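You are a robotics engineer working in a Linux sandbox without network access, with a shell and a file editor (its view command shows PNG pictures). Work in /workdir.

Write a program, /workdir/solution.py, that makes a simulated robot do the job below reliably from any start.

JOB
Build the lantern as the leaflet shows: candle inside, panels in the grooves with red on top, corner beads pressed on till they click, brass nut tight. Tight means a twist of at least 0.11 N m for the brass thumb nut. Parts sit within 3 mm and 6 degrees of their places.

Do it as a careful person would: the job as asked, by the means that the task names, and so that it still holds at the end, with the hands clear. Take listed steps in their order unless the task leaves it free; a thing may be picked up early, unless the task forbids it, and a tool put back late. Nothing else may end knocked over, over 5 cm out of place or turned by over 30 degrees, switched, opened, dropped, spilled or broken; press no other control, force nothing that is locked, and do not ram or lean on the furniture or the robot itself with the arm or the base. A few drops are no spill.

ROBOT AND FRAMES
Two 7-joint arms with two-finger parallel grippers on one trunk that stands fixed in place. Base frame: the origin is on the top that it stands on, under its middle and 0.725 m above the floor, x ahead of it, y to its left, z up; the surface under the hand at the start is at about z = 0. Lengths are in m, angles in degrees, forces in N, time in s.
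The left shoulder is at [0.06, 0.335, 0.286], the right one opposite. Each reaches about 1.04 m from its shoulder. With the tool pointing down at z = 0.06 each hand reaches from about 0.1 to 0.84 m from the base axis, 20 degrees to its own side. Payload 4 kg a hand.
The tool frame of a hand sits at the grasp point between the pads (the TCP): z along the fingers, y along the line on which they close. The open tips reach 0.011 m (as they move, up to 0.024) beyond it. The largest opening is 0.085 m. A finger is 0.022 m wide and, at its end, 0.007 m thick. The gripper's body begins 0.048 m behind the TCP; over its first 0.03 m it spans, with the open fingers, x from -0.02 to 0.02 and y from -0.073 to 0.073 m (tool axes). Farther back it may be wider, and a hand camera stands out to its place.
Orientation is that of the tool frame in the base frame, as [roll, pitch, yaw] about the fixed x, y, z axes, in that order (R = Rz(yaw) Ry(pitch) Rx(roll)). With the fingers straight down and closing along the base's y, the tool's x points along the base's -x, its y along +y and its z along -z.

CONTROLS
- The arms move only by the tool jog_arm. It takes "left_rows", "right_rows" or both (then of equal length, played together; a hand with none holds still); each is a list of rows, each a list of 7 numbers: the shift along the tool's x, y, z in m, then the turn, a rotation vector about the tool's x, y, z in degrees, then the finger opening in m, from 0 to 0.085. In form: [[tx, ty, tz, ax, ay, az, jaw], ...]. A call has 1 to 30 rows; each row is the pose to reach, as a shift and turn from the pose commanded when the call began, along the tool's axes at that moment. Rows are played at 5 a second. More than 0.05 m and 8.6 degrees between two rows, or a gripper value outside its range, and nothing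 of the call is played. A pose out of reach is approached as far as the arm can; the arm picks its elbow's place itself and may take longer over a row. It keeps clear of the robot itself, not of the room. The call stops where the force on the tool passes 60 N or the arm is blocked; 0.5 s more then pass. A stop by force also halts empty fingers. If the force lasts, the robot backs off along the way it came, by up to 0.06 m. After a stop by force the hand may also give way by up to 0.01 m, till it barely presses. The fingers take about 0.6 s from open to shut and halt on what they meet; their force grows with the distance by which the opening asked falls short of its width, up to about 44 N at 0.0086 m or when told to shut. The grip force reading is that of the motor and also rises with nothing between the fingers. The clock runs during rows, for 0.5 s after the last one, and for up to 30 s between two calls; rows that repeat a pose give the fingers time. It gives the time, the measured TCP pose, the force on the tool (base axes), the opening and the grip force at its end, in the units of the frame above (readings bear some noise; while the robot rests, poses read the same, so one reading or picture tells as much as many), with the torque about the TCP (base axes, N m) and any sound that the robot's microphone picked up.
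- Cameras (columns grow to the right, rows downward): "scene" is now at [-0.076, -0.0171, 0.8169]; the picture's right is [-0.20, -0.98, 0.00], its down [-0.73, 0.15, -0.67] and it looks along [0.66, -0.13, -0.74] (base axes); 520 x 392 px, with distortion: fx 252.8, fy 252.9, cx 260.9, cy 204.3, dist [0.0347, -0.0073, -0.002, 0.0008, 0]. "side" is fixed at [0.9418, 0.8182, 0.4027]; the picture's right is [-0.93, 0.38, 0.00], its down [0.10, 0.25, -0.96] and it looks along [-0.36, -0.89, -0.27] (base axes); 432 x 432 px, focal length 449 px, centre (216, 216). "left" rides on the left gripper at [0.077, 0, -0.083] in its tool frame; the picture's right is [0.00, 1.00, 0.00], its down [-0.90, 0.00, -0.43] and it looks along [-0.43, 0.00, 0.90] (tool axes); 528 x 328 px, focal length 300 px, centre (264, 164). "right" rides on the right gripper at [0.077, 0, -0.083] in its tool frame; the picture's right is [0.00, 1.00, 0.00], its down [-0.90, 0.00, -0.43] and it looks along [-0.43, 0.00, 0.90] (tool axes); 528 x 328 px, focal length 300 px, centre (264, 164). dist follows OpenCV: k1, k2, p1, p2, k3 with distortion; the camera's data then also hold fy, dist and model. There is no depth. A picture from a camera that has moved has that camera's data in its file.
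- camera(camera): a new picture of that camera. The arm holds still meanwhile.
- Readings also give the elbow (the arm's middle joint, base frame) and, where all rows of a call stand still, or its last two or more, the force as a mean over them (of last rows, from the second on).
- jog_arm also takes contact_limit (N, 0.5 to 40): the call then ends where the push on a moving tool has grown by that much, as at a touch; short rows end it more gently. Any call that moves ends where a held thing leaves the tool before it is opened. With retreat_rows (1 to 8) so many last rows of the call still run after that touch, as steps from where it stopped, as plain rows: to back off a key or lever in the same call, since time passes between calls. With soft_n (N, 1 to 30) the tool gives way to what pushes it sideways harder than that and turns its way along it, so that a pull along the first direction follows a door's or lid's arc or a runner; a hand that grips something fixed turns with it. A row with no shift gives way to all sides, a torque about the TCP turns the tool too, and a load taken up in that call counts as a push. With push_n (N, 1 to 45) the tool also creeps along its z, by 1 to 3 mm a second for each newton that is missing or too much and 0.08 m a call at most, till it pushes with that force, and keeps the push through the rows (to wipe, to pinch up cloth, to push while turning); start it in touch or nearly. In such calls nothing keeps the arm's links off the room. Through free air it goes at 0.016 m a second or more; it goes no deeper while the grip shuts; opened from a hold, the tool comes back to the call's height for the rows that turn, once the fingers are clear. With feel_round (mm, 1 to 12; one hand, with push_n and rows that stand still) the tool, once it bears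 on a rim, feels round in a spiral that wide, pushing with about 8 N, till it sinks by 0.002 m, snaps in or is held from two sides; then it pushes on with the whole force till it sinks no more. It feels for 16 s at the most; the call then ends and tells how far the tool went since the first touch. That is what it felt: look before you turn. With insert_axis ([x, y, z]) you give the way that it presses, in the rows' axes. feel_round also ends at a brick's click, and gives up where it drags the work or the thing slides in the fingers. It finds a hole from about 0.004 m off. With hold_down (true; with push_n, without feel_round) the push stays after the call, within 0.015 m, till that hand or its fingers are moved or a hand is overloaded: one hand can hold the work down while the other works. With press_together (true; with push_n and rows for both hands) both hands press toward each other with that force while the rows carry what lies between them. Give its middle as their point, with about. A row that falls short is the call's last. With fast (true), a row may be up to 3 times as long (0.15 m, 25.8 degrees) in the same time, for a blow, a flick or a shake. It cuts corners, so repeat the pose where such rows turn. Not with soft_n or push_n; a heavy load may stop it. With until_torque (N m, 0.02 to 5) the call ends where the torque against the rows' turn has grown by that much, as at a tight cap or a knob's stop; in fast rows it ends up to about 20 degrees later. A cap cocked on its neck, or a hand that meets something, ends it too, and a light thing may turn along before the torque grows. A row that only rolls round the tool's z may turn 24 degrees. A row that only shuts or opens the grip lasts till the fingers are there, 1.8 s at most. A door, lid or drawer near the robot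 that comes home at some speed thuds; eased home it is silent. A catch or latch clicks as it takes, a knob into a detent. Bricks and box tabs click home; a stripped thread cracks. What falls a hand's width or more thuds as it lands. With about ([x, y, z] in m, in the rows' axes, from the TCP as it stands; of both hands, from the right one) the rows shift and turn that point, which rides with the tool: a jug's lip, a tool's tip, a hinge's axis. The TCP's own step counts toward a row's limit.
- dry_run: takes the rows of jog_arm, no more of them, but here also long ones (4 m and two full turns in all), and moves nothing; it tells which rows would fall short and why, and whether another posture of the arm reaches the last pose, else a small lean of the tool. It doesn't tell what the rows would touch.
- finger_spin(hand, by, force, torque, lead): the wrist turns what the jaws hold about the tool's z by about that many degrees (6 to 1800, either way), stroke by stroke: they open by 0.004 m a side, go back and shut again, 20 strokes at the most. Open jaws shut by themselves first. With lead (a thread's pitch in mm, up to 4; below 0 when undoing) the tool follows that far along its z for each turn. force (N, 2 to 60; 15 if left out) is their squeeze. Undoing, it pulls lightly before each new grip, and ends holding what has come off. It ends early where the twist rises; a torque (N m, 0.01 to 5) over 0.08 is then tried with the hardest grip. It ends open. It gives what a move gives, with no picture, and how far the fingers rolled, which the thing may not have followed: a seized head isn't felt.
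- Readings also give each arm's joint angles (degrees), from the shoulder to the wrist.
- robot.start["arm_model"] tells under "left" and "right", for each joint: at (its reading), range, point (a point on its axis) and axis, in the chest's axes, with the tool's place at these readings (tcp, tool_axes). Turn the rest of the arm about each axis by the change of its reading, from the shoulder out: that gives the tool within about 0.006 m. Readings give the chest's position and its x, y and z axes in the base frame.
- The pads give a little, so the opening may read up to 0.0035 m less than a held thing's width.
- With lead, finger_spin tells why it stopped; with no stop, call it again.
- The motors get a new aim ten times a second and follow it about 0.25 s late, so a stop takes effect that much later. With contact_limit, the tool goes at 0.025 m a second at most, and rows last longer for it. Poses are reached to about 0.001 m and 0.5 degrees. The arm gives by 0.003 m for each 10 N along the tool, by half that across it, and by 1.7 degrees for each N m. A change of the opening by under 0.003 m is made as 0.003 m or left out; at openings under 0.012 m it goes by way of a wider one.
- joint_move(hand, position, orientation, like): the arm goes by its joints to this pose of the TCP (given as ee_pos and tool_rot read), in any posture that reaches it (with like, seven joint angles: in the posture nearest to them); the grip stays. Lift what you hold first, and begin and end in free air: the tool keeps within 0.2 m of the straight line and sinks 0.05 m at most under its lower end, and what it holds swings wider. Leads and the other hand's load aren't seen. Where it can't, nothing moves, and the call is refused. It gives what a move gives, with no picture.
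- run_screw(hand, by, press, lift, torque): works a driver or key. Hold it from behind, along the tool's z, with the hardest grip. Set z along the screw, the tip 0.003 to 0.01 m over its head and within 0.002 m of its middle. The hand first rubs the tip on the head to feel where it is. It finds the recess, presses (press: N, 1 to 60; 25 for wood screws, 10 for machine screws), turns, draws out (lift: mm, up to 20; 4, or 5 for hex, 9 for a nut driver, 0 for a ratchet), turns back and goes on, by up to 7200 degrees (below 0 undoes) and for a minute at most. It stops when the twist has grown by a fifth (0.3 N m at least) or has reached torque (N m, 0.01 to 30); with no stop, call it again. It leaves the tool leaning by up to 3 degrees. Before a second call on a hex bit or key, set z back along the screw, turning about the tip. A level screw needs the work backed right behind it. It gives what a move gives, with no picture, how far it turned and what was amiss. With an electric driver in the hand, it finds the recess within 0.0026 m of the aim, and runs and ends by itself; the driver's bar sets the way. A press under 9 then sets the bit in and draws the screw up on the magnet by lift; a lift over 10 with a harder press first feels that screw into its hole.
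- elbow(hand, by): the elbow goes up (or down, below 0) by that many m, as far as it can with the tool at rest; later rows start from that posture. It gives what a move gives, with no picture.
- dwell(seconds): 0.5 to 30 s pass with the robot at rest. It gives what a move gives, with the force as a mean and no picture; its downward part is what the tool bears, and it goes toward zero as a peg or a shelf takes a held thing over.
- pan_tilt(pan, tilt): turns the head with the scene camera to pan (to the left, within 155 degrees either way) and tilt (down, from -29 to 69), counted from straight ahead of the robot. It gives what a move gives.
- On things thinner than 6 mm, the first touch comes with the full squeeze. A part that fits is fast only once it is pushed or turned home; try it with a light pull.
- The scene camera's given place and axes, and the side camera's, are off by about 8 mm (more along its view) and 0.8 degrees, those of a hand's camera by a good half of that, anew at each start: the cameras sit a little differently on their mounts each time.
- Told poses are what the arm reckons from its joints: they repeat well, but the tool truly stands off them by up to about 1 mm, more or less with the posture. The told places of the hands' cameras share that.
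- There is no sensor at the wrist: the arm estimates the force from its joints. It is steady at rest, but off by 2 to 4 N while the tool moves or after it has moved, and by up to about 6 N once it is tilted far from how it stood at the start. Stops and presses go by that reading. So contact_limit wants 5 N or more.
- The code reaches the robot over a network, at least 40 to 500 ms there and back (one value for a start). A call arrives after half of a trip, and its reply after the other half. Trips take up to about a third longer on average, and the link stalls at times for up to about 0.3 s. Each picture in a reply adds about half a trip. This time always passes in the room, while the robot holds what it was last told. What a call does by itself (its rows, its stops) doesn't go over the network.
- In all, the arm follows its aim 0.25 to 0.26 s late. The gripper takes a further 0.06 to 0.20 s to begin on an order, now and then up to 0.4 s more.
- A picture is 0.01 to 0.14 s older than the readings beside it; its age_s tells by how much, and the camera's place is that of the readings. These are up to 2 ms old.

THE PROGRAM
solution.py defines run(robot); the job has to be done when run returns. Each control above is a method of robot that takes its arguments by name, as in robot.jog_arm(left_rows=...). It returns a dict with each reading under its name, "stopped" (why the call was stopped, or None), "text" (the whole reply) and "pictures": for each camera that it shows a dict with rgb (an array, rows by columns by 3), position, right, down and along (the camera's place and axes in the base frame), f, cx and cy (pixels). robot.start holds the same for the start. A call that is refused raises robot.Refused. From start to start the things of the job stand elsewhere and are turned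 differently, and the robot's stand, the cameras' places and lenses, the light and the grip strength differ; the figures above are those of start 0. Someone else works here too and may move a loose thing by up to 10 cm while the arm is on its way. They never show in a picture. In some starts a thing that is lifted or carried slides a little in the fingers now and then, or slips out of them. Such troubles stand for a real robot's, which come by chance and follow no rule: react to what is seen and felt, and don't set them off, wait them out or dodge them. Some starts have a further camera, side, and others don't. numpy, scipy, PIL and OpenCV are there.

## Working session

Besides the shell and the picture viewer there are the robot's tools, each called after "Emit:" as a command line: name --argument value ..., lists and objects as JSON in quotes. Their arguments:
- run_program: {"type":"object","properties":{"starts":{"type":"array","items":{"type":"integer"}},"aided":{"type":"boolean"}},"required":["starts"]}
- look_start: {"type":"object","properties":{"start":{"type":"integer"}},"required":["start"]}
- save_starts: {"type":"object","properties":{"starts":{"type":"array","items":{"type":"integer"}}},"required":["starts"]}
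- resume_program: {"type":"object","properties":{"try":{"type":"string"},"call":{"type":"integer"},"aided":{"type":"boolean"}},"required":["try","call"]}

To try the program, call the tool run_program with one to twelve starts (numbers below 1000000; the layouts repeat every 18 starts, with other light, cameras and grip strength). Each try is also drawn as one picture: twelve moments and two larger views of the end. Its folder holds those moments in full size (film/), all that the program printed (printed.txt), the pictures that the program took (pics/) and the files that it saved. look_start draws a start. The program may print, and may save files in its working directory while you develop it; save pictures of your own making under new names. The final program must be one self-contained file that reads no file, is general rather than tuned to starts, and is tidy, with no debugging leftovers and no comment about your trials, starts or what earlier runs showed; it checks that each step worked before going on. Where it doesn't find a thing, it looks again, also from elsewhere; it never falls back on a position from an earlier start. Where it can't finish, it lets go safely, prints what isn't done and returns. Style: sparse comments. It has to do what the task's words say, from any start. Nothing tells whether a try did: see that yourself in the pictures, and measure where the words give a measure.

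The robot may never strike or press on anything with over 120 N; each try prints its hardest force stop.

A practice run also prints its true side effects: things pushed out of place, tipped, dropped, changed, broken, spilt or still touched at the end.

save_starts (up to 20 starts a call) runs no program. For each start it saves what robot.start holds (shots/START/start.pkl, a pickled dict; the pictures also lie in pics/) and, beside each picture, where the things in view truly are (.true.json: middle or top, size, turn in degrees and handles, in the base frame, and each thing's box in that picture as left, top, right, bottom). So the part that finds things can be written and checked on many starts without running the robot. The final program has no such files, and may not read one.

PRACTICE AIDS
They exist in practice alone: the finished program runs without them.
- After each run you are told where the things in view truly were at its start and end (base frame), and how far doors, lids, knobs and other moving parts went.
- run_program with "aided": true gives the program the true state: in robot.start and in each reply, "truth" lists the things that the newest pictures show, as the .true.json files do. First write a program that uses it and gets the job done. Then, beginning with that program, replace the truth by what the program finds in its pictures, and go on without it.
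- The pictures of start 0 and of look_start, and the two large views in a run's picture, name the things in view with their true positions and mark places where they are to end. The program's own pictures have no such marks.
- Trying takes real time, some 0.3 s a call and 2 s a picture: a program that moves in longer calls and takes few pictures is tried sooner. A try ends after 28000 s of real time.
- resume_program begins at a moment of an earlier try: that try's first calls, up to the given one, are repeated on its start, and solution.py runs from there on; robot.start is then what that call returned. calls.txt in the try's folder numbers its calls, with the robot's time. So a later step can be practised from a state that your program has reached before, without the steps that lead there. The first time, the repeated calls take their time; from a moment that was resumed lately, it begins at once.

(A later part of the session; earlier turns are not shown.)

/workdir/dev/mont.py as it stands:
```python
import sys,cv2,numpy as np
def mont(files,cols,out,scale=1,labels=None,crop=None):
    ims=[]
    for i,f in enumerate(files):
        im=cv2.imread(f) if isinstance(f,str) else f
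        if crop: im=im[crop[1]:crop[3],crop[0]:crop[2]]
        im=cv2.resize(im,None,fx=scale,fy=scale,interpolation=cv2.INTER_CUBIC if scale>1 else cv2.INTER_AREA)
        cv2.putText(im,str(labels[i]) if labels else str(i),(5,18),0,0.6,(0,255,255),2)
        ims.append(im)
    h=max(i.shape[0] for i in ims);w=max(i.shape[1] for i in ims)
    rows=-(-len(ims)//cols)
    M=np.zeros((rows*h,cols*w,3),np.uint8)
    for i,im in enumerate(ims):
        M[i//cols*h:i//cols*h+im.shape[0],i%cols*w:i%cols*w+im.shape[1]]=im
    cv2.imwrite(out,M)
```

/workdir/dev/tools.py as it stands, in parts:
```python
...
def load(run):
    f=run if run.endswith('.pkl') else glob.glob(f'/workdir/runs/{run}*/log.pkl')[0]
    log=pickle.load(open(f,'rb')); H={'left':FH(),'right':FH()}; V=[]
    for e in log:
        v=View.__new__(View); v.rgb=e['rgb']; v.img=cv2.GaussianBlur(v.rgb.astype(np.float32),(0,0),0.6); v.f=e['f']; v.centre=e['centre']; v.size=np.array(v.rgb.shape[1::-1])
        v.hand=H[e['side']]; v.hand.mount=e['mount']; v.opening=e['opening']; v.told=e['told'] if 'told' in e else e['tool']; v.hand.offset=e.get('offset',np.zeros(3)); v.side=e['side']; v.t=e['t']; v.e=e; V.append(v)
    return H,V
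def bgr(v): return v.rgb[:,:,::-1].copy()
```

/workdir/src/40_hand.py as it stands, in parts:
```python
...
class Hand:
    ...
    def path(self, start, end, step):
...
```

View /workdir/start0/pics/000_scene.png

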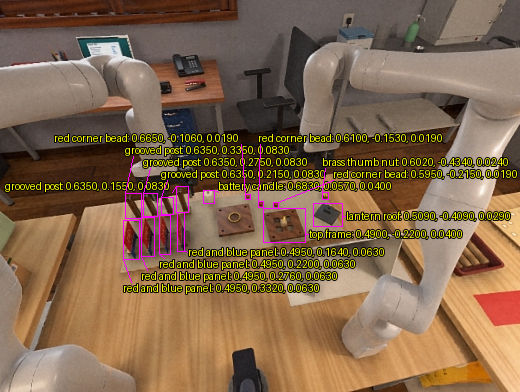

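Emit:
run_program --starts '[18,19,20,21,22,23,24,25,26]'

```text
start 18: the program ran to its end; ended at 25 s after 15 calls; force stops 0; side effects: none; picture: runs/008_start18/film.png
truly, at the start (base frame, m): battery candle middle [0.683, 0.057, 0.04], turned -102.0 degrees; grooved post middle [0.635, 0.155, 0.083], turned 90.0 degrees; grooved post middle [0.635, 0.215, 0.083], turned 90.0 degrees; grooved post middle [0.635, 0.275, 0.083], turned 90.0 degrees; grooved post middle [0.635, 0.335, 0.083], turned 90.0 degrees; red and blue panel middle [0.495, 0.164, 0.063], turned 180.0 degrees; red and blue panel middle [0.495, 0.22, 0.063], turned 180.0 degrees; red and blue panel middle [0.495, 0.276, 0.063], turned 180.0 degrees; red and blue panel middle [0.495, 0.332, 0.063], turned 180.0 degrees; top frame middle [0.49, -0.22, 0.04], turned 90.0 degrees; lantern roof middle [0.509, -0.409, 0.029], turned -48.0 degrees; red corner bead middle [0.61, -0.153, 0.019], turned 95.0 degrees; red corner bead middle [0.595, -0.215, 0.019], turned 176.0 degrees; red corner bead middle [0.71, -0.317, 0.01], turned 100.0 degrees; red corner bead middle [0.665, -0.106, 0.019], turned 15.0 degrees; brass thumb nut middle [0.602, -0.434, 0.024], turned 44.0 degrees
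truly, at the end (base frame, m): battery candle middle [0.683, 0.057, 0.04], turned -102.0 degrees; grooved post middle [0.635, 0.155, 0.083], turned 90.0 degrees; grooved post middle [0.635, 0.215, 0.083], turned 90.0 degrees; grooved post middle [0.635, 0.275, 0.083], turned 90.0 degrees; grooved post middle [0.635, 0.335, 0.083], turned 90.0 degrees; red and blue panel middle [0.495, 0.164, 0.063], turned 180.0 degrees; red and blue panel middle [0.495, 0.22, 0.063], turned 180.0 degrees; red and blue panel middle [0.495, 0.276, 0.063], turned 180.0 degrees; red and blue panel middle [0.495, 0.332, 0.063], turned 180.0 degrees; top frame middle [0.49, -0.22, 0.04], turned 90.0 degrees; lantern roof middle [0.509, -0.409, 0.029], turned -48.0 degrees; red corner bead middle [0.61, -0.153, 0.019], turned 95.0 degrees; red corner bead middle [0.595, -0.215, 0.019], turned 176.0 degrees; red corner bead middle [0.71, -0.317, 0.01], turned 100.0 degrees; red corner bead middle [0.665, -0.106, 0.019], turned 15.0 degrees; brass thumb nut middle [0.602, -0.434, 0.024], turned 44.0 degrees
  . view 0
  . view 1
  . view 2
  . view 3
  . view 4
  . view 5

start 19: the program ran to its end; ended at 25 s after 15 calls; force stops 0; side effects: none; picture: runs/008_start19/film.png
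truly, at the start (base frame, m): battery candle middle [0.741, 0.221, 0.019], turned 94.0 degrees; grooved post middle [0.635, 0.205, 0.083], turned 90.0 degrees; grooved post middle [0.635, 0.265, 0.083], turned 90.0 degrees; grooved post middle [0.635, 0.325, 0.083], turned 90.0 degrees; grooved post middle [0.635, 0.385, 0.083], turned 90.0 degrees; red and blue panel middle [0.495, 0.214, 0.063], turned 180.0 degrees; red and blue panel middle [0.495, 0.27, 0.063], turned 180.0 degrees; red and blue panel middle [0.495, 0.326, 0.063], turned 180.0 degrees; red and blue panel middle [0.495, 0.382, 0.063], turned 180.0 degrees; top frame middle [0.47, -0.189, 0.04], turned 109.0 degrees; lantern roof middle [0.473, -0.405, 0.028], turned 35.0 degrees; red corner bead middle [0.586, -0.088, 0.019], turned -132.0 degrees; red corner bead middle [0.69, -0.046, 0.019], turned 12.0 degrees; red corner bead middle [0.665, 0.043, 0.019], turned 17.0 degrees; red corner bead middle [0.693, -0.168, 0.019], turned 10.0 degrees; brass thumb nut middle [0.71, -0.324, 0.015], turned -103.0 degrees
truly, at the end (base frame, m): battery candle middle [0.741, 0.221, 0.019], turned 94.0 degrees; grooved post middle [0.635, 0.205, 0.083], turned 90.0 degrees; grooved post middle [0.635, 0.265, 0.083], turned 90.0 degrees; grooved post middle [0.635, 0.325, 0.083], turned 90.0 degrees; grooved post middle [0.635, 0.385, 0.083], turned 90.0 degrees; red and blue panel middle [0.495, 0.214, 0.063], turned 180.0 degrees; red and blue panel middle [0.495, 0.27, 0.063], turned 180.0 degrees; red and blue panel middle [0.495, 0.326, 0.063], turned 180.0 degrees; red and blue panel middle [0.495, 0.382, 0.063], turned 180.0 degrees; top frame middle [0.47, -0.189, 0.04], turned 109.0 degrees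; lantern roof middle [0.473, -0.405, 0.028], turned 35.0 degrees; red corner bead middle [0.586, -0.088, 0.019], turned -132.0 degrees; red corner bead middle [0.69, -0.046, 0.019], turned 12.0 degrees; red corner bead middle [0.665, 0.043, 0.019], turned 17.0 degrees; red corner bead middle [0.693, -0.168, 0.019], turned 10.0 degrees; brass thumb nut middle [0.71, -0.324, 0.015], turned -103.0 degrees
  . view 0
  . view 1
  . view 2
  . view 3
  . view 4
  . view 5

start 20: the program ran to its end; ended at 29 s after 15 calls; force stops 0; side effects: none; picture: runs/008_start20/film.png
truly, at the start (base frame, m): battery candle middle [0.512, 0.032, 0.04], turned -126.0 degrees; grooved post middle [0.635, 0.105, 0.083], turned 90.0 degrees; grooved post middle [0.635, 0.165, 0.083], turned 90.0 degrees; grooved post middle [0.635, 0.225, 0.083], turned 90.0 degrees; grooved post middle [0.635, 0.285, 0.083], turned 90.0 degrees; red and blue panel middle [0.495, 0.114, 0.063], turned 180.0 degrees; red and blue panel middle [0.495, 0.17, 0.063], turned 180.0 degrees; red and blue panel middle [0.495, 0.226, 0.063], turned 180.0 degrees; red and blue panel middle [0.495, 0.282, 0.063], turned 180.0 degrees; top frame middle [0.501, -0.26, 0.04], turned -92.0 degrees; lantern roof middle [0.472, -0.44, 0.029], turned 75.0 degrees; red corner bead middle [0.646, -0.117, 0.019], turned -125.0 degrees; red corner bead middle [0.665, -0.177, 0.019], turned 160.0 degrees; red corner bead middle [0.679, -0.341, 0.019], turned -142.0 degrees; red corner bead middle [0.62, -0.474, 0.019], turned -163.0 degrees; brass thumb nut middle [0.708, -0.409, 0.015], turned -68.0 degrees
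truly, at the end (base frame, m): battery candle middle [0.512, 0.032, 0.04], turned -126.0 degrees; grooved post middle [0.635, 0.105, 0.083], turned 90.0 degrees; grooved post middle [0.635, 0.165, 0.083], turned 90.0 degrees; grooved post middle [0.635, 0.225, 0.083], turned 90.0 degrees; grooved post middle [0.635, 0.285, 0.083], turned 90.0 degrees; red and blue panel middle [0.495, 0.114, 0.063], turned 180.0 degrees; red and blue panel middle [0.495, 0.17, 0.063], turned 180.0 degrees; red and blue panel middle [0.495, 0.226, 0.063], turned 180.0 degrees; red and blue panel middle [0.495, 0.282, 0.063], turned 180.0 degrees; top frame middle [0.501, -0.26, 0.04], turned -92.0 degrees; lantern roof middle [0.472, -0.44, 0.029], turned 75.0 degrees; red corner bead middle [0.646, -0.117, 0.019], turned -125.0 degrees; red corner bead middle [0.665, -0.177, 0.019], turned 160.0 degrees; red corner bead middle [0.679, -0.341, 0.019], turned -142.0 degrees; red corner bead middle [0.62, -0.474, 0.019], turned -163.0 degrees; brass thumb nut middle [0.708, -0.409, 0.015], turned -68.0 degrees
  . view 0
  . view 1
  . view 2
  . view 3
  . view 4
  . view 5

start 21: the program ran to its end; ended at 31 s after 15 calls; force stops 0; side effects: none; picture: runs/008_start21/film.png
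truly, at the start (base frame, m): battery candle middle [0.573, 0.153, 0.04], turned 142.0 degrees; grooved post middle [0.585, 0.205, 0.083], turned 90.0 degrees; grooved post middle [0.585, 0.265, 0.083], turned 90.0 degrees; grooved post middle [0.585, 0.325, 0.083], turned 90.0 degrees; grooved post middle [0.585, 0.385, 0.083], turned 90.0 degrees; red and blue panel middle [0.445, 0.214, 0.063], turned 180.0 degrees; red and blue panel middle [0.445, 0.27, 0.063], turned 180.0 degrees; red and blue panel middle [0.445, 0.326, 0.063], turned 180.0 degrees; red and blue panel middle [0.445, 0.382, 0.063], turned 180.0 degrees; top frame middle [0.436, -0.146, 0.04], turned 5.0 degrees; lantern roof middle [0.424, -0.334, 0.029], turned -134.0 degrees; red corner bead middle [0.563, -0.085, 0.019], turned -114.0 degrees; red corner bead middle [0.623, -0.017, 0.019], turned -48.0 degrees; red corner bead middle [0.63, -0.307, 0.019], turned 108.0 degrees; red corner bead middle [0.617, -0.392, 0.019], turned -10.0 degrees; brass thumb nut middle [0.52, -0.383, 0.024], turned 71.0 degrees
truly, at the end (base frame, m): battery candle middle [0.573, 0.153, 0.04], turned 142.0 degrees; grooved post middle [0.585, 0.205, 0.083], turned 90.0 degrees; grooved post middle [0.585, 0.265, 0.083], turned 90.0 degrees; grooved post middle [0.585, 0.325, 0.083], turned 90.0 degrees; grooved post middle [0.585, 0.385, 0.083], turned 90.0 degrees; red and blue panel middle [0.445, 0.214, 0.063], turned 180.0 degrees; red and blue panel middle [0.445, 0.27, 0.063], turned 180.0 degrees; red and blue panel middle [0.445, 0.326, 0.063], turned 180.0 degrees; red and blue panel middle [0.445, 0.382, 0.063], turned 180.0 degrees; top frame middle [0.436, -0.146, 0.04], turned 5.0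 degrees; lantern roof middle [0.424, -0.334, 0.029], turned -134.0 degrees; red corner bead middle [0.563, -0.085, 0.019], turned -114.0 degrees; red corner bead middle [0.623, -0.017, 0.019], turned -48.0 degrees; red corner bead middle [0.63, -0.307, 0.019], turned 108.0 degrees; red corner bead middle [0.617, -0.392, 0.019], turned -10.0 degrees; brass thumb nut middle [0.52, -0.383, 0.024], turned 71.0 degrees
  . view 0
  . view 1
  . view 2
  . view 3
  . view 4
  . view 5

start 22: the program ran to its end; ended at 23 s after 15 calls; force stops 0; side effects: none; picture: runs/008_start22/film.png
truly, at the start (base frame, m): battery candle middle [0.559, 0.158, 0.04], turned -137.0 degrees; grooved post middle [0.635, 0.205, 0.083], turned 90.0 degrees; grooved post middle [0.635, 0.265, 0.083], turned 90.0 degrees; grooved post middle [0.635, 0.325, 0.083], turned 90.0 degrees; grooved post middle [0.635, 0.385, 0.083], turned 90.0 degrees; red and blue panel middle [0.495, 0.214, 0.063], turned 180.0 degrees; red and blue panel middle [0.495, 0.27, 0.063], turned 180.0 degrees; red and blue panel middle [0.495, 0.326, 0.063], turned 180.0 degrees; red and blue panel middle [0.495, 0.382, 0.063], turned 180.0 degrees; top frame middle [0.49, -0.17, 0.04], turned 90.0 degrees; lantern roof middle [0.438, -0.359, 0.029], turned -67.0 degrees; red corner bead middle [0.651, 0.069, 0.019], turned 164.0 degrees; red corner bead middle [0.606, -0.32, 0.019], turned 105.0 degrees; red corner bead middle [0.586, -0.272, 0.019], turned -148.0 degrees; red corner bead middle [0.71, -0.055, 0.01], turned 10.0 degrees; brass thumb nut middle [0.539, -0.374, 0.024], turned 164.0 degrees
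truly, at the end (base frame, m): battery candle middle [0.559, 0.158, 0.04], turned -137.0 degrees; grooved post middle [0.635, 0.205, 0.083], turned 90.0 degrees; grooved post middle [0.635, 0.265, 0.083], turned 90.0 degrees; grooved post middle [0.635, 0.325, 0.083], turned 90.0 degrees; grooved post middle [0.635, 0.385, 0.083], turned 90.0 degrees; red and blue panel middle [0.495, 0.214, 0.063], turned 180.0 degrees; red and blue panel middle [0.495, 0.27, 0.063], turned 180.0 degrees; red and blue panel middle [0.495, 0.326, 0.063], turned 180.0 degrees; red and blue panel middle [0.495, 0.382, 0.063], turned 180.0 degrees; top frame middle [0.49, -0.17, 0.04], turned 90.0 degrees; lantern roof middle [0.438, -0.359, 0.029], turned -67.0 degrees; red corner bead middle [0.651, 0.069, 0.019], turned 164.0 degrees; red corner bead middle [0.606, -0.32, 0.019], turned 105.0 degrees; red corner bead middle [0.586, -0.272, 0.019], turned -148.0 degrees; red corner bead middle [0.71, -0.055, 0.01], turned 10.0 degrees; brass thumb nut middle [0.539, -0.374, 0.024], turned 164.0 degrees
  . view 0
  . view 1
  . view 2
  . view 3
  . view 4
  . view 5

start 23: the program ran to its end; ended at 27 s after 15 calls; force stops 0; side effects: none; picture: runs/008_start23/film.png
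truly, at the start (base frame, m): battery candle middle [0.544, 0.136, 0.04], turned -72.0 degrees; grooved post middle [0.635, 0.205, 0.083], turned 90.0 degrees; grooved post middle [0.635, 0.265, 0.083], turned 90.0 degrees; grooved post middle [0.635, 0.325, 0.083], turned 90.0 degrees; grooved post middle [0.635, 0.385, 0.083], turned 90.0 degrees; red and blue panel middle [0.495, 0.214, 0.063], turned 180.0 degrees; red and blue panel middle [0.495, 0.27, 0.063], turned 180.0 degrees; red and blue panel middle [0.495, 0.326, 0.063], turned 180.0 degrees; red and blue panel middle [0.495, 0.382, 0.063], turned 180.0 degrees; top frame middle [0.49, -0.17, 0.04], turned 90.0 degrees; lantern roof middle [0.457, -0.386, 0.029], turned -175.0 degrees; red corner bead middle [0.607, -0.141, 0.019], turned -61.0 degrees; red corner bead middle [0.706, -0.172, 0.01], turned 163.0 degrees; red corner bead middle [0.655, 0.006, 0.019], turned -15.0 degrees; red corner bead middle [0.717, -0.261, 0.01], turned 22.0 degrees; brass thumb nut middle [0.643, -0.264, 0.024], turned -26.0 degrees
truly, at the end (base frame, m): battery candle middle [0.544, 0.136, 0.04], turned -72.0 degrees; grooved post middle [0.635, 0.205, 0.083], turned 90.0 degrees; grooved post middle [0.635, 0.265, 0.083], turned 90.0 degrees; grooved post middle [0.635, 0.325, 0.083], turned 90.0 degrees; grooved post middle [0.635, 0.385, 0.083], turned 90.0 degrees; red and blue panel middle [0.495, 0.214, 0.063], turned 180.0 degrees; red and blue panel middle [0.495, 0.27, 0.063], turned 180.0 degrees; red and blue panel middle [0.495, 0.326, 0.063], turned 180.0 degrees; red and blue panel middle [0.495, 0.382, 0.063], turned 180.0 degrees; top frame middle [0.49, -0.17, 0.04], turned 90.0 degrees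; lantern roof middle [0.457, -0.386, 0.029], turned -175.0 degrees; red corner bead middle [0.607, -0.141, 0.019], turned -61.0 degrees; red corner bead middle [0.706, -0.172, 0.01], turned 163.0 degrees; red corner bead middle [0.655, 0.006, 0.019], turned -15.0 degrees; red corner bead middle [0.717, -0.261, 0.01], turned 22.0 degrees; brass thumb nut middle [0.643, -0.264, 0.024], turned -26.0 degrees
  . view 0
  . view 1
  . view 2
  . view 3
  . view 4
  . view 5

start 24: the program ran to its end; ended at 23 s after 15 calls; force stops 0; side effects: none; picture: runs/008_start24/film.png
truly, at the start (base frame, m): battery candle middle [0.581, 0.047, 0.04], turned -37.0 degrees; grooved post middle [0.635, 0.105, 0.083], turned 90.0 degrees; grooved post middle [0.635, 0.165, 0.083], turned 90.0 degrees; grooved post middle [0.635, 0.225, 0.083], turned 90.0 degrees; grooved post middle [0.635, 0.285, 0.083], turned 90.0 degrees; red and blue panel middle [0.495, 0.114, 0.063], turned 180.0 degrees; red and blue panel middle [0.495, 0.17, 0.063], turned 180.0 degrees; red and blue panel middle [0.495, 0.226, 0.063], turned 180.0 degrees; red and blue panel middle [0.495, 0.282, 0.063], turned 180.0 degrees; top frame middle [0.49, -0.27, 0.04], turned 90.0 degrees; lantern roof middle [0.496, -0.464, 0.029], turned -143.0 degrees; red corner bead middle [0.617, -0.204, 0.019], turned -37.0 degrees; red corner bead middle [0.587, -0.268, 0.019], turned -161.0 degrees; red corner bead middle [0.675, -0.396, 0.019], turned -34.0 degrees; red corner bead middle [0.613, -0.451, 0.019], turned 144.0 degrees; brass thumb nut middle [0.592, -0.338, 0.024], turned -167.0 degrees
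truly, at the end (base frame, m): battery candle middle [0.581, 0.047, 0.04], turned -37.0 degrees; grooved post middle [0.635, 0.105, 0.083], turned 90.0 degrees; grooved post middle [0.635, 0.165, 0.083], turned 90.0 degrees; grooved post middle [0.635, 0.225, 0.083], turned 90.0 degrees; grooved post middle [0.635, 0.285, 0.083], turned 90.0 degrees; red and blue panel middle [0.495, 0.114, 0.063], turned 180.0 degrees; red and blue panel middle [0.495, 0.17, 0.063], turned 180.0 degrees; red and blue panel middle [0.495, 0.226, 0.063], turned 180.0 degrees; red and blue panel middle [0.495, 0.282, 0.063], turned 180.0 degrees; top frame middle [0.49, -0.27, 0.04], turned 90.0 degrees; lantern roof middle [0.496, -0.464, 0.029], turned -143.0 degrees; red corner bead middle [0.617, -0.204, 0.019], turned -37.0 degrees; red corner bead middle [0.587, -0.268, 0.019], turned -161.0 degrees; red corner bead middle [0.675, -0.396, 0.019], turned -34.0 degrees; red corner bead middle [0.613, -0.451, 0.019], turned 144.0 degrees; brass thumb nut middle [0.592, -0.338, 0.024], turned -167.0 degrees
  . view 0
  . view 1
  . view 2
  . view 3
  . view 4
  . view 5

start 25: the program ran to its end; ended at 27 s after 15 calls; force stops 0; side effects: none; picture: runs/008_start25/film.png
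truly, at the start (base frame, m): battery candle middle [0.585, 0.225, 0.04], turned 35.0 degrees; grooved post middle [0.635, 0.205, 0.083], turned 90.0 degrees; grooved post middle [0.635, 0.265, 0.083], turned 90.0 degrees; grooved post middle [0.635, 0.325, 0.083], turned 90.0 degrees; grooved post middle [0.635, 0.385, 0.083], turned 90.0 degrees; red and blue panel middle [0.495, 0.214, 0.063], turned 180.0 degrees; red and blue panel middle [0.495, 0.27, 0.063], turned 180.0 degrees; red and blue panel middle [0.495, 0.326, 0.063], turned 180.0 degrees; red and blue panel middle [0.495, 0.382, 0.063], turned 180.0 degrees; top frame middle [0.487, -0.185, 0.04], turned -173.0 degrees; lantern roof middle [0.486, -0.356, 0.029], turned 78.0 degrees; red corner bead middle [0.645, -0.069, 0.019], turned -117.0 degrees; red corner bead middle [0.709, -0.158, 0.01], turned -16.0 degrees; red corner bead middle [0.711, -0.383, 0.01], turned -57.0 degrees; red corner bead middle [0.634, -0.179, 0.019], turned 161.0 degrees; brass thumb nut middle [0.709, -0.207, 0.015], turned -157.0 degrees
truly, at the end (base frame, m): battery candle middle [0.585, 0.225, 0.04], turned 35.0 degrees; grooved post middle [0.635, 0.205, 0.083], turned 90.0 degrees; grooved post middle [0.635, 0.265, 0.083], turned 90.0 degrees; grooved post middle [0.635, 0.325, 0.083], turned 90.0 degrees; grooved post middle [0.635, 0.385, 0.083], turned 90.0 degrees; red and blue panel middle [0.495, 0.214, 0.063], turned 180.0 degrees; red and blue panel middle [0.495, 0.27, 0.063], turned 180.0 degrees; red and blue panel middle [0.495, 0.326, 0.063], turned 180.0 degrees; red and blue panel middle [0.495, 0.382, 0.063], turned 180.0 degrees; top frame middle [0.487, -0.185, 0.04], turned -173.0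 degrees; lantern roof middle [0.486, -0.356, 0.029], turned 78.0 degrees; red corner bead middle [0.645, -0.069, 0.019], turned -117.0 degrees; red corner bead middle [0.709, -0.158, 0.01], turned -16.0 degrees; red corner bead middle [0.711, -0.383, 0.01], turned -57.0 degrees; red corner bead middle [0.634, -0.179, 0.019], turned 161.0 degrees; brass thumb nut middle [0.709, -0.207, 0.015], turned -157.0 degrees
  . view 0
  . view 1
  . view 2
  . view 3
  . view 4
  . view 5

start 26: the program ran to its end; ended at 26 s after 15 calls; force stops 0; side effects: none; picture: runs/008_start26/film.png
truly, at the start (base frame, m): battery candle middle [0.516, 0.057, 0.04], turned 44.0 degrees; grooved post middle [0.635, 0.105, 0.083], turned 90.0 degrees; grooved post middle [0.635, 0.165, 0.083], turned 90.0 degrees; grooved post middle [0.635, 0.225, 0.083], turned 90.0 degrees; grooved post middle [0.635, 0.285, 0.083], turned 90.0 degrees; red and blue panel middle [0.495, 0.114, 0.063], turned 180.0 degrees; red and blue panel middle [0.495, 0.17, 0.063], turned 180.0 degrees; red and blue panel middle [0.495, 0.226, 0.063], turned 180.0 degrees; red and blue panel middle [0.495, 0.282, 0.063], turned 180.0 degrees; top frame middle [0.476, -0.329, 0.04], turned 2.0 degrees; lantern roof middle [0.439, -0.492, 0.029], turned -18.0 degrees; red corner bead middle [0.584, -0.234, 0.019], turned 165.0 degrees; red corner bead middle [0.652, -0.395, 0.019], turned 59.0 degrees; red corner bead middle [0.659, -0.094, 0.019], turned 176.0 degrees; red corner bead middle [0.669, -0.196, 0.019], turned -89.0 degrees; brass thumb nut middle [0.678, -0.279, 0.024], turned -153.0 degrees
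truly, at the end (base frame, m): battery candle middle [0.516, 0.057, 0.04], turned 44.0 degrees; grooved post middle [0.635, 0.105, 0.083], turned 90.0 degrees; grooved post middle [0.635, 0.165, 0.083], turned 90.0 degrees; grooved post middle [0.635, 0.225, 0.083], turned 90.0 degrees; grooved post middle [0.635, 0.285, 0.083], turned 90.0 degrees; red and blue panel middle [0.495, 0.114, 0.063], turned 180.0 degrees; red and blue panel middle [0.495, 0.17, 0.063], turned 180.0 degrees; red and blue panel middle [0.495, 0.226, 0.063], turned 180.0 degrees; red and blue panel middle [0.495, 0.282, 0.063], turned 180.0 degrees; top frame middle [0.476, -0.329, 0.04], turned 2.0 degrees; lantern roof middle [0.439, -0.492, 0.029], turned -18.0 degrees; red corner bead middle [0.584, -0.234, 0.019], turned 165.0 degrees; red corner bead middle [0.652, -0.395, 0.019], turned 59.0 degrees; red corner bead middle [0.659, -0.094, 0.019], turned 176.0 degrees; red corner bead middle [0.669, -0.196, 0.019], turned -89.0 degrees; brass thumb nut middle [0.678, -0.279, 0.024], turned -153.0 degrees
  . view 0
  . view 1
  . view 2
  . view 3
  . view 4
  . view 5
```

Emit:
run_program --starts '[27,28,29,30,31,32,33,34,35]'

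```text
start 27: the program ran to its end; ended at 32 s after 16 calls; force stops 0; side effects: none; picture: runs/009_start27/film.png
truly, at the start (base frame, m): battery candle middle [0.699, 0.218, 0.019], turned -95.0 degrees; grooved post middle [0.585, 0.355, 0.083], turned 90.0 degrees; grooved post middle [0.585, 0.415, 0.083], turned 90.0 degrees; grooved post middle [0.585, 0.475, 0.083], turned 90.0 degrees; grooved post middle [0.585, 0.535, 0.083], turned 90.0 degrees; red and blue panel middle [0.445, 0.364, 0.063], turned 180.0 degrees; red and blue panel middle [0.445, 0.42, 0.063], turned 180.0 degrees; red and blue panel middle [0.445, 0.476, 0.063], turned 180.0 degrees; red and blue panel middle [0.445, 0.532, 0.063], turned 180.0 degrees; top frame middle [0.33, 0.26, 0.038], turned -73.0 degrees; lantern roof middle [0.415, -0.122, 0.029], turned 162.0 degrees; red corner bead middle [0.59, 0.015, 0.019], turned 90.0 degrees; red corner bead middle [0.616, -0.185, 0.019], turned -99.0 degrees; red corner bead middle [0.61, -0.222, 0.019], turned -69.0 degrees; red corner bead middle [0.66, 0.119, 0.01], turned 60.0 degrees; brass thumb nut middle [0.632, -0.017, 0.024], turned 78.0 degrees
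truly, at the end (base frame, m): battery candle middle [0.699, 0.218, 0.019], turned -95.0 degrees; grooved post middle [0.585, 0.355, 0.083], turned 90.0 degrees; grooved post middle [0.585, 0.415, 0.083], turned 90.0 degrees; grooved post middle [0.585, 0.475, 0.083], turned 90.0 degrees; grooved post middle [0.585, 0.535, 0.083], turned 90.0 degrees; red and blue panel middle [0.445, 0.364, 0.063], turned 180.0 degrees; red and blue panel middle [0.445, 0.42, 0.063], turned 180.0 degrees; red and blue panel middle [0.445, 0.476, 0.063], turned 180.0 degrees; red and blue panel middle [0.445, 0.532, 0.063], turned 180.0 degrees; top frame middle [0.33, 0.26, 0.038], turned -73.0 degrees; lantern roof middle [0.415, -0.122, 0.029], turned 162.0 degrees; red corner bead middle [0.59, 0.015, 0.019], turned 90.0 degrees; red corner bead middle [0.616, -0.185, 0.019], turned -99.0 degrees; red corner bead middle [0.61, -0.222, 0.019], turned -69.0 degrees; red corner bead middle [0.66, 0.119, 0.01], turned 60.0 degrees; brass thumb nut middle [0.632, -0.017, 0.024], turned 78.0 degrees
  . view 0
  . view 1
  . view 2
  . view 3
  . view 4
  . view 5

start 28: the program ran to its end; ended at 28 s after 15 calls; force stops 0; side effects: none; picture: runs/009_start28/film.png
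truly, at the start (base frame, m): battery candle middle [0.656, -0.103, 0.04], turned 113.0 degrees; grooved post middle [0.635, 0.205, 0.083], turned 90.0 degrees; grooved post middle [0.635, 0.265, 0.083], turned 90.0 degrees; grooved post middle [0.635, 0.325, 0.083], turned 90.0 degrees; grooved post middle [0.635, 0.385, 0.083], turned 90.0 degrees; red and blue panel middle [0.495, 0.214, 0.063], turned 180.0 degrees; red and blue panel middle [0.495, 0.27, 0.063], turned 180.0 degrees; red and blue panel middle [0.495, 0.326, 0.063], turned 180.0 degrees; red and blue panel middle [0.495, 0.382, 0.063], turned 180.0 degrees; top frame middle [0.49, -0.17, 0.04], turned 90.0 degrees; lantern roof middle [0.454, -0.366, 0.029], turned -100.0 degrees; red corner bead middle [0.602, -0.125, 0.019], turned -160.0 degrees; red corner bead middle [0.657, 0.06, 0.019], turned -162.0 degrees; red corner bead middle [0.638, -0.205, 0.019], turned 48.0 degrees; red corner bead middle [0.691, -0.277, 0.019], turned 162.0 degrees; brass thumb nut middle [0.577, -0.276, 0.024], turned 8.0 degrees
truly, at the end (base frame, m): battery candle middle [0.656, -0.103, 0.04], turned 113.0 degrees; grooved post middle [0.635, 0.205, 0.083], turned 90.0 degrees; grooved post middle [0.635, 0.265, 0.083], turned 90.0 degrees; grooved post middle [0.635, 0.325, 0.083], turned 90.0 degrees; grooved post middle [0.635, 0.385, 0.083], turned 90.0 degrees; red and blue panel middle [0.495, 0.214, 0.063], turned 180.0 degrees; red and blue panel middle [0.495, 0.27, 0.063], turned 180.0 degrees; red and blue panel middle [0.495, 0.326, 0.063], turned 180.0 degrees; red and blue panel middle [0.495, 0.382, 0.063], turned 180.0 degrees; top frame middle [0.49, -0.17, 0.04], turned 90.0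 degrees; lantern roof middle [0.454, -0.366, 0.029], turned -100.0 degrees; red corner bead middle [0.602, -0.125, 0.019], turned -160.0 degrees; red corner bead middle [0.657, 0.06, 0.019], turned -162.0 degrees; red corner bead middle [0.638, -0.205, 0.019], turned 48.0 degrees; red corner bead middle [0.691, -0.277, 0.019], turned 162.0 degrees; brass thumb nut middle [0.577, -0.276, 0.024], turned 8.0 degrees
  . view 0
  . view 1
  . view 2
  . view 3
  . view 4
  . view 5

start 29: the program ran to its end; ended at 26 s after 15 calls; force stops 0; side effects: none; picture: runs/009_start29/film.png
truly, at the start (base frame, m): battery candle middle [0.549, 0.175, 0.04], turned 76.0 degrees; grooved post middle [0.635, 0.205, 0.083], turned 90.0 degrees; grooved post middle [0.635, 0.265, 0.083], turned 90.0 degrees; grooved post middle [0.635, 0.325, 0.083], turned 90.0 degrees; grooved post middle [0.635, 0.385, 0.083], turned 90.0 degrees; red and blue panel middle [0.495, 0.214, 0.063], turned 180.0 degrees; red and blue panel middle [0.495, 0.27, 0.063], turned 180.0 degrees; red and blue panel middle [0.495, 0.326, 0.063], turned 180.0 degrees; red and blue panel middle [0.495, 0.382, 0.063], turned 180.0 degrees; top frame middle [0.49, -0.17, 0.04], turned 90.0 degrees; lantern roof middle [0.441, -0.313, 0.029], turned -104.0 degrees; red corner bead middle [0.642, -0.081, 0.019], turned 125.0 degrees; red corner bead middle [0.711, -0.105, 0.01], turned -36.0 degrees; red corner bead middle [0.553, -0.373, 0.019], turned 25.0 degrees; red corner bead middle [0.672, -0.351, 0.019], turned 89.0 degrees; brass thumb nut middle [0.745, -0.422, 0.011], turned 179.0 degrees
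truly, at the end (base frame, m): battery candle middle [0.549, 0.175, 0.04], turned 76.0 degrees; grooved post middle [0.635, 0.205, 0.083], turned 90.0 degrees; grooved post middle [0.635, 0.265, 0.083], turned 90.0 degrees; grooved post middle [0.635, 0.325, 0.083], turned 90.0 degrees; grooved post middle [0.635, 0.385, 0.083], turned 90.0 degrees; red and blue panel middle [0.495, 0.214, 0.063], turned 180.0 degrees; red and blue panel middle [0.495, 0.27, 0.063], turned 180.0 degrees; red and blue panel middle [0.495, 0.326, 0.063], turned 180.0 degrees; red and blue panel middle [0.495, 0.382, 0.063], turned 180.0 degrees; top frame middle [0.49, -0.17, 0.04], turned 90.0 degrees; lantern roof middle [0.441, -0.313, 0.029], turned -104.0 degrees; red corner bead middle [0.642, -0.081, 0.019], turned 125.0 degrees; red corner bead middle [0.711, -0.105, 0.01], turned -36.0 degrees; red corner bead middle [0.553, -0.373, 0.019], turned 25.0 degrees; red corner bead middle [0.672, -0.351, 0.019], turned 89.0 degrees; brass thumb nut middle [0.745, -0.422, 0.011], turned 179.0 degrees
  . view 0
  . view 1
  . view 2
  . view 3
  . view 4
  . view 5

start 30: the program ran to its end; ended at 29 s after 15 calls; force stops 0; side effects: none; picture: runs/009_start30/film.png
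truly, at the start (base frame, m): battery candle middle [0.718, 0.011, 0.034], turned 155.0 degrees; grooved post middle [0.635, 0.105, 0.083], turned 90.0 degrees; grooved post middle [0.635, 0.165, 0.083], turned 90.0 degrees; grooved post middle [0.635, 0.225, 0.083], turned 90.0 degrees; grooved post middle [0.635, 0.285, 0.083], turned 90.0 degrees; red and blue panel middle [0.495, 0.114, 0.063], turned 180.0 degrees; red and blue panel middle [0.495, 0.17, 0.063], turned 180.0 degrees; red and blue panel middle [0.495, 0.226, 0.063], turned 180.0 degrees; red and blue panel middle [0.495, 0.282, 0.063], turned 180.0 degrees; top frame middle [0.49, -0.27, 0.04], turned 90.0 degrees; lantern roof middle [0.424, -0.495, 0.029], turned -77.0 degrees; red corner bead middle [0.6, -0.224, 0.019], turned -90.0 degrees; red corner bead middle [0.578, 0.033, 0.019], turned -7.0 degrees; red corner bead middle [0.68, -0.074, 0.019], turned -74.0 degrees; red corner bead middle [0.606, -0.393, 0.019], turned -174.0 degrees; brass thumb nut middle [0.71, -0.142, 0.019], turned 144.0 degrees
truly, at the end (base frame, m): battery candle middle [0.718, 0.011, 0.034], turned 155.0 degrees; grooved post middle [0.635, 0.105, 0.083], turned 90.0 degrees; grooved post middle [0.635, 0.165, 0.083], turned 90.0 degrees; grooved post middle [0.635, 0.225, 0.083], turned 90.0 degrees; grooved post middle [0.635, 0.285, 0.083], turned 90.0 degrees; red and blue panel middle [0.495, 0.114, 0.063], turned 180.0 degrees; red and blue panel middle [0.495, 0.17, 0.063], turned 180.0 degrees; red and blue panel middle [0.495, 0.226, 0.063], turned 180.0 degrees; red and blue panel middle [0.495, 0.282, 0.063], turned 180.0 degrees; top frame middle [0.49, -0.27, 0.04], turned 90.0 degrees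; lantern roof middle [0.424, -0.495, 0.029], turned -77.0 degrees; red corner bead middle [0.6, -0.224, 0.019], turned -90.0 degrees; red corner bead middle [0.578, 0.033, 0.019], turned -7.0 degrees; red corner bead middle [0.68, -0.074, 0.019], turned -74.0 degrees; red corner bead middle [0.606, -0.393, 0.019], turned -174.0 degrees; brass thumb nut middle [0.71, -0.142, 0.019], turned 144.0 degrees
  . view 0
  . view 1
  . view 2
  . view 3
  . view 4
  . view 5

start 31: the program ran to its end; ended at 23 s after 15 calls; force stops 0; side effects: none; picture: runs/009_start31/film.png
truly, at the start (base frame, m): battery candle middle [0.75, 0.109, 0.019], turned 94.0 degrees; grooved post middle [0.635, 0.205, 0.083], turned 90.0 degrees; grooved post middle [0.635, 0.265, 0.083], turned 90.0 degrees; grooved post middle [0.635, 0.325, 0.083], turned 90.0 degrees; grooved post middle [0.635, 0.385, 0.083], turned 90.0 degrees; red and blue panel middle [0.495, 0.214, 0.063], turned 180.0 degrees; red and blue panel middle [0.495, 0.27, 0.063], turned 180.0 degrees; red and blue panel middle [0.495, 0.326, 0.063], turned 180.0 degrees; red and blue panel middle [0.495, 0.382, 0.063], turned 180.0 degrees; top frame middle [0.49, -0.17, 0.04], turned 90.0 degrees; lantern roof middle [0.497, -0.378, 0.029], turned -4.0 degrees; red corner bead middle [0.64, -0.135, 0.019], turned 90.0 degrees; red corner bead middle [0.678, 0.049, 0.019], turned 111.0 degrees; red corner bead middle [0.589, -0.191, 0.019], turned -73.0 degrees; red corner bead middle [0.556, -0.271, 0.019], turned -30.0 degrees; brass thumb nut middle [0.631, -0.376, 0.024], turned -171.0 degrees
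truly, at the end (base frame, m): battery candle middle [0.75, 0.109, 0.019], turned 94.0 degrees; grooved post middle [0.635, 0.205, 0.083], turned 90.0 degrees; grooved post middle [0.635, 0.265, 0.083], turned 90.0 degrees; grooved post middle [0.635, 0.325, 0.083], turned 90.0 degrees; grooved post middle [0.635, 0.385, 0.083], turned 90.0 degrees; red and blue panel middle [0.495, 0.214, 0.063], turned 180.0 degrees; red and blue panel middle [0.495, 0.27, 0.063], turned 180.0 degrees; red and blue panel middle [0.495, 0.326, 0.063], turned 180.0 degrees; red and blue panel middle [0.495, 0.382, 0.063], turned 180.0 degrees; top frame middle [0.49, -0.17, 0.04], turned 90.0 degrees; lantern roof middle [0.497, -0.378, 0.029], turned -4.0 degrees; red corner bead middle [0.64, -0.135, 0.019], turned 90.0 degrees; red corner bead middle [0.678, 0.049, 0.019], turned 111.0 degrees; red corner bead middle [0.589, -0.191, 0.019], turned -73.0 degrees; red corner bead middle [0.556, -0.271, 0.019], turned -30.0 degrees; brass thumb nut middle [0.631, -0.376, 0.024], turned -171.0 degrees
  . view 0
  . view 1
  . view 2
  . view 3
  . view 4
  . view 5

start 32: the program ran to its end; ended at 25 s after 15 calls; force stops 0; side effects: none; picture: runs/009_start32/film.png
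truly, at the start (base frame, m): battery candle middle [0.716, 0.09, 0.034], turned -168.0 degrees; grooved post middle [0.635, 0.155, 0.083], turned 90.0 degrees; grooved post middle [0.635, 0.215, 0.083], turned 90.0 degrees; grooved post middle [0.635, 0.275, 0.083], turned 90.0 degrees; grooved post middle [0.635, 0.335, 0.083], turned 90.0 degrees; red and blue panel middle [0.495, 0.164, 0.063], turned 180.0 degrees; red and blue panel middle [0.495, 0.22, 0.063], turned 180.0 degrees; red and blue panel middle [0.495, 0.276, 0.063], turned 180.0 degrees; red and blue panel middle [0.495, 0.332, 0.063], turned 180.0 degrees; top frame middle [0.472, -0.231, 0.04], turned -85.0 degrees; lantern roof middle [0.444, -0.434, 0.029], turned -147.0 degrees; red corner bead middle [0.651, -0.094, 0.019], turned 4.0 degrees; red corner bead middle [0.609, -0.224, 0.019], turned -139.0 degrees; red corner bead middle [0.672, -0.17, 0.019], turned 122.0 degrees; red corner bead middle [0.572, -0.439, 0.019], turned 161.0 degrees; brass thumb nut middle [0.583, -0.305, 0.024], turned 50.0 degrees
truly, at the end (base frame, m): battery candle middle [0.716, 0.09, 0.034], turned -168.0 degrees; grooved post middle [0.635, 0.155, 0.083], turned 90.0 degrees; grooved post middle [0.635, 0.215, 0.083], turned 90.0 degrees; grooved post middle [0.635, 0.275, 0.083], turned 90.0 degrees; grooved post middle [0.635, 0.335, 0.083], turned 90.0 degrees; red and blue panel middle [0.495, 0.164, 0.063], turned 180.0 degrees; red and blue panel middle [0.495, 0.22, 0.063], turned 180.0 degrees; red and blue panel middle [0.495, 0.276, 0.063], turned 180.0 degrees; red and blue panel middle [0.495, 0.332, 0.063], turned 180.0 degrees; top frame middle [0.472, -0.231, 0.04], turned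 -85.0 degrees; lantern roof middle [0.444, -0.434, 0.029], turned -147.0 degrees; red corner bead middle [0.651, -0.094, 0.019], turned 4.0 degrees; red corner bead middle [0.609, -0.224, 0.019], turned -139.0 degrees; red corner bead middle [0.672, -0.17, 0.019], turned 122.0 degrees; red corner bead middle [0.572, -0.439, 0.019], turned 161.0 degrees; brass thumb nut middle [0.583, -0.305, 0.024], turned 50.0 degrees
  . view 0
  . view 1
  . view 2
  . view 3
  . view 4
  . view 5

start 33: the program ran to its end; ended at 26 s after 15 calls; force stops 0; side effects: none; picture: runs/009_start33/film.png
truly, at the start (base frame, m): battery candle middle [0.748, 0.001, 0.019], turned 83.0 degrees; grooved post middle [0.635, 0.205, 0.083], turned 90.0 degrees; grooved post middle [0.635, 0.265, 0.083], turned 90.0 degrees; grooved post middle [0.635, 0.325, 0.083], turned 90.0 degrees; grooved post middle [0.635, 0.385, 0.083], turned 90.0 degrees; red and blue panel middle [0.495, 0.214, 0.063], turned 180.0 degrees; red and blue panel middle [0.495, 0.27, 0.063], turned 180.0 degrees; red and blue panel middle [0.495, 0.326, 0.063], turned 180.0 degrees; red and blue panel middle [0.495, 0.382, 0.063], turned 180.0 degrees; top frame middle [0.49, -0.17, 0.04], turned 90.0 degrees; lantern roof middle [0.438, -0.306, 0.029], turned -92.0 degrees; red corner bead middle [0.649, 0.033, 0.019], turned -17.0 degrees; red corner bead middle [0.706, -0.145, 0.01], turned -67.0 degrees; red corner bead middle [0.686, -0.276, 0.019], turned 107.0 degrees; red corner bead middle [0.671, -0.067, 0.019], turned -61.0 degrees; brass thumb nut middle [0.685, -0.321, 0.024], turned -165.0 degrees
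truly, at the end (base frame, m): battery candle middle [0.748, 0.001, 0.019], turned 83.0 degrees; grooved post middle [0.635, 0.205, 0.083], turned 90.0 degrees; grooved post middle [0.635, 0.265, 0.083], turned 90.0 degrees; grooved post middle [0.635, 0.325, 0.083], turned 90.0 degrees; grooved post middle [0.635, 0.385, 0.083], turned 90.0 degrees; red and blue panel middle [0.495, 0.214, 0.063], turned 180.0 degrees; red and blue panel middle [0.495, 0.27, 0.063], turned 180.0 degrees; red and blue panel middle [0.495, 0.326, 0.063], turned 180.0 degrees; red and blue panel middle [0.495, 0.382, 0.063], turned 180.0 degrees; top frame middle [0.49, -0.17, 0.04], turned 90.0 degrees; lantern roof middle [0.438, -0.306, 0.029], turned -92.0 degrees; red corner bead middle [0.649, 0.033, 0.019], turned -17.0 degrees; red corner bead middle [0.706, -0.145, 0.01], turned -67.0 degrees; red corner bead middle [0.686, -0.276, 0.019], turned 107.0 degrees; red corner bead middle [0.671, -0.067, 0.019], turned -61.0 degrees; brass thumb nut middle [0.685, -0.321, 0.024], turned -165.0 degrees
  . view 0
  . view 1
  . view 2
  . view 3
  . view 4
  . view 5

start 34: the program ran to its end; ended at 23 s after 15 calls; force stops 0; side effects: none; picture: runs/009_start34/film.png
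truly, at the start (base frame, m): battery candle middle [0.658, -0.089, 0.04], turned -165.0 degrees; grooved post middle [0.635, 0.205, 0.083], turned 90.0 degrees; grooved post middle [0.635, 0.265, 0.083], turned 90.0 degrees; grooved post middle [0.635, 0.325, 0.083], turned 90.0 degrees; grooved post middle [0.635, 0.385, 0.083], turned 90.0 degrees; red and blue panel middle [0.495, 0.214, 0.063], turned 180.0 degrees; red and blue panel middle [0.495, 0.27, 0.063], turned 180.0 degrees; red and blue panel middle [0.495, 0.326, 0.063], turned 180.0 degrees; red and blue panel middle [0.495, 0.382, 0.063], turned 180.0 degrees; top frame middle [0.478, -0.141, 0.04], turned 1.0 degrees; lantern roof middle [0.447, -0.416, 0.027], turned -152.0 degrees; red corner bead middle [0.618, -0.141, 0.019], turned -172.0 degrees; red corner bead middle [0.692, -0.349, 0.019], turned 131.0 degrees; red corner bead middle [0.654, 0.003, 0.019], turned -114.0 degrees; red corner bead middle [0.61, -0.384, 0.019], turned -18.0 degrees; brass thumb nut middle [0.693, -0.182, 0.024], turned 129.0 degrees
truly, at the end (base frame, m): battery candle middle [0.658, -0.089, 0.04], turned -165.0 degrees; grooved post middle [0.635, 0.205, 0.083], turned 90.0 degrees; grooved post middle [0.635, 0.265, 0.083], turned 90.0 degrees; grooved post middle [0.635, 0.325, 0.083], turned 90.0 degrees; grooved post middle [0.635, 0.385, 0.083], turned 90.0 degrees; red and blue panel middle [0.495, 0.214, 0.063], turned 180.0 degrees; red and blue panel middle [0.495, 0.27, 0.063], turned 180.0 degrees; red and blue panel middle [0.495, 0.326, 0.063], turned 180.0 degrees; red and blue panel middle [0.495, 0.382, 0.063], turned 180.0 degrees; top frame middle [0.478, -0.141, 0.04], turned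 1.0 degrees; lantern roof middle [0.447, -0.416, 0.027], turned -152.0 degrees; red corner bead middle [0.618, -0.141, 0.019], turned -172.0 degrees; red corner bead middle [0.692, -0.349, 0.019], turned 131.0 degrees; red corner bead middle [0.654, 0.003, 0.019], turned -114.0 degrees; red corner bead middle [0.61, -0.384, 0.019], turned -18.0 degrees; brass thumb nut middle [0.693, -0.182, 0.024], turned 129.0 degrees
  . view 0
  . view 1
  . view 2
  . view 3
  . view 4
  . view 5

start 35: the program ran to its end; ended at 28 s after 15 calls; force stops 0; side effects: none; picture: runs/009_start35/film.png
truly, at the start (base frame, m): battery candle middle [0.686, -0.125, 0.04], turned -39.0 degrees; grooved post middle [0.635, 0.105, 0.083], turned 90.0 degrees; grooved post middle [0.635, 0.165, 0.083], turned 90.0 degrees; grooved post middle [0.635, 0.225, 0.083], turned 90.0 degrees; grooved post middle [0.635, 0.285, 0.083], turned 90.0 degrees; red and blue panel middle [0.495, 0.114, 0.063], turned 180.0 degrees; red and blue panel middle [0.495, 0.17, 0.063], turned 180.0 degrees; red and blue panel middle [0.495, 0.226, 0.063], turned 180.0 degrees; red and blue panel middle [0.495, 0.282, 0.063], turned 180.0 degrees; top frame middle [0.49, -0.27, 0.04], turned 90.0 degrees; lantern roof middle [0.464, -0.41, 0.029], turned -10.0 degrees; red corner bead middle [0.587, -0.234, 0.019], turned 107.0 degrees; red corner bead middle [0.566, -0.455, 0.019], turned 107.0 degrees; red corner bead middle [0.689, -0.423, 0.019], turned -13.0 degrees; red corner bead middle [0.578, -0.38, 0.019], turned 97.0 degrees; brass thumb nut middle [0.593, -0.335, 0.024], turned -39.0 degrees
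truly, at the end (base frame, m): battery candle middle [0.686, -0.125, 0.04], turned -39.0 degrees; grooved post middle [0.635, 0.105, 0.083], turned 90.0 degrees; grooved post middle [0.635, 0.165, 0.083], turned 90.0 degrees; grooved post middle [0.635, 0.225, 0.083], turned 90.0 degrees; grooved post middle [0.635, 0.285, 0.083], turned 90.0 degrees; red and blue panel middle [0.495, 0.114, 0.063], turned 180.0 degrees; red and blue panel middle [0.495, 0.17, 0.063], turned 180.0 degrees; red and blue panel middle [0.495, 0.226, 0.063], turned 180.0 degrees; red and blue panel middle [0.495, 0.282, 0.063], turned 180.0 degrees; top frame middle [0.49, -0.27, 0.04], turned 90.0 degrees; lantern roof middle [0.464, -0.41, 0.029], turned -10.0 degrees; red corner bead middle [0.587, -0.234, 0.019], turned 107.0 degrees; red corner bead middle [0.566, -0.455, 0.019], turned 107.0 degrees; red corner bead middle [0.689, -0.423, 0.019], turned -13.0 degrees; red corner bead middle [0.578, -0.38, 0.019], turned 97.0 degrees; brass thumb nut middle [0.593, -0.335, 0.024], turned -39.0 degrees
  . view 0
  . view 1
  . view 2
  . view 3
  . view 4
  . view 5
```

```bash
cd /workdir; cat > dev/truth.py <<'E'
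import json,glob,numpy as np
def truth(s):
    th={}
    for f in glob.glob(f'/workdir/shots/{s%18}/pics/*.true.json'):
        for t in json.load(open(f))['things']: th[(t['name'],tuple(t['centre']))]=t
    return list(th.values())
def survey(s): return glob.glob(f'/workdir/runs/00[89]_start{s}/log.pkl')[0]
E
python3 - <<'E'
import sys; sys.path.insert(0,'dev')
from tools import *
from truth import *
ims=[]
for s in (18,27):
    H,V=load(survey(s)); ims+=[bgr(v) for v in V]
mont(ims,3,'v/a.png',scale=0.9)
E
```

```text
(no output)
```

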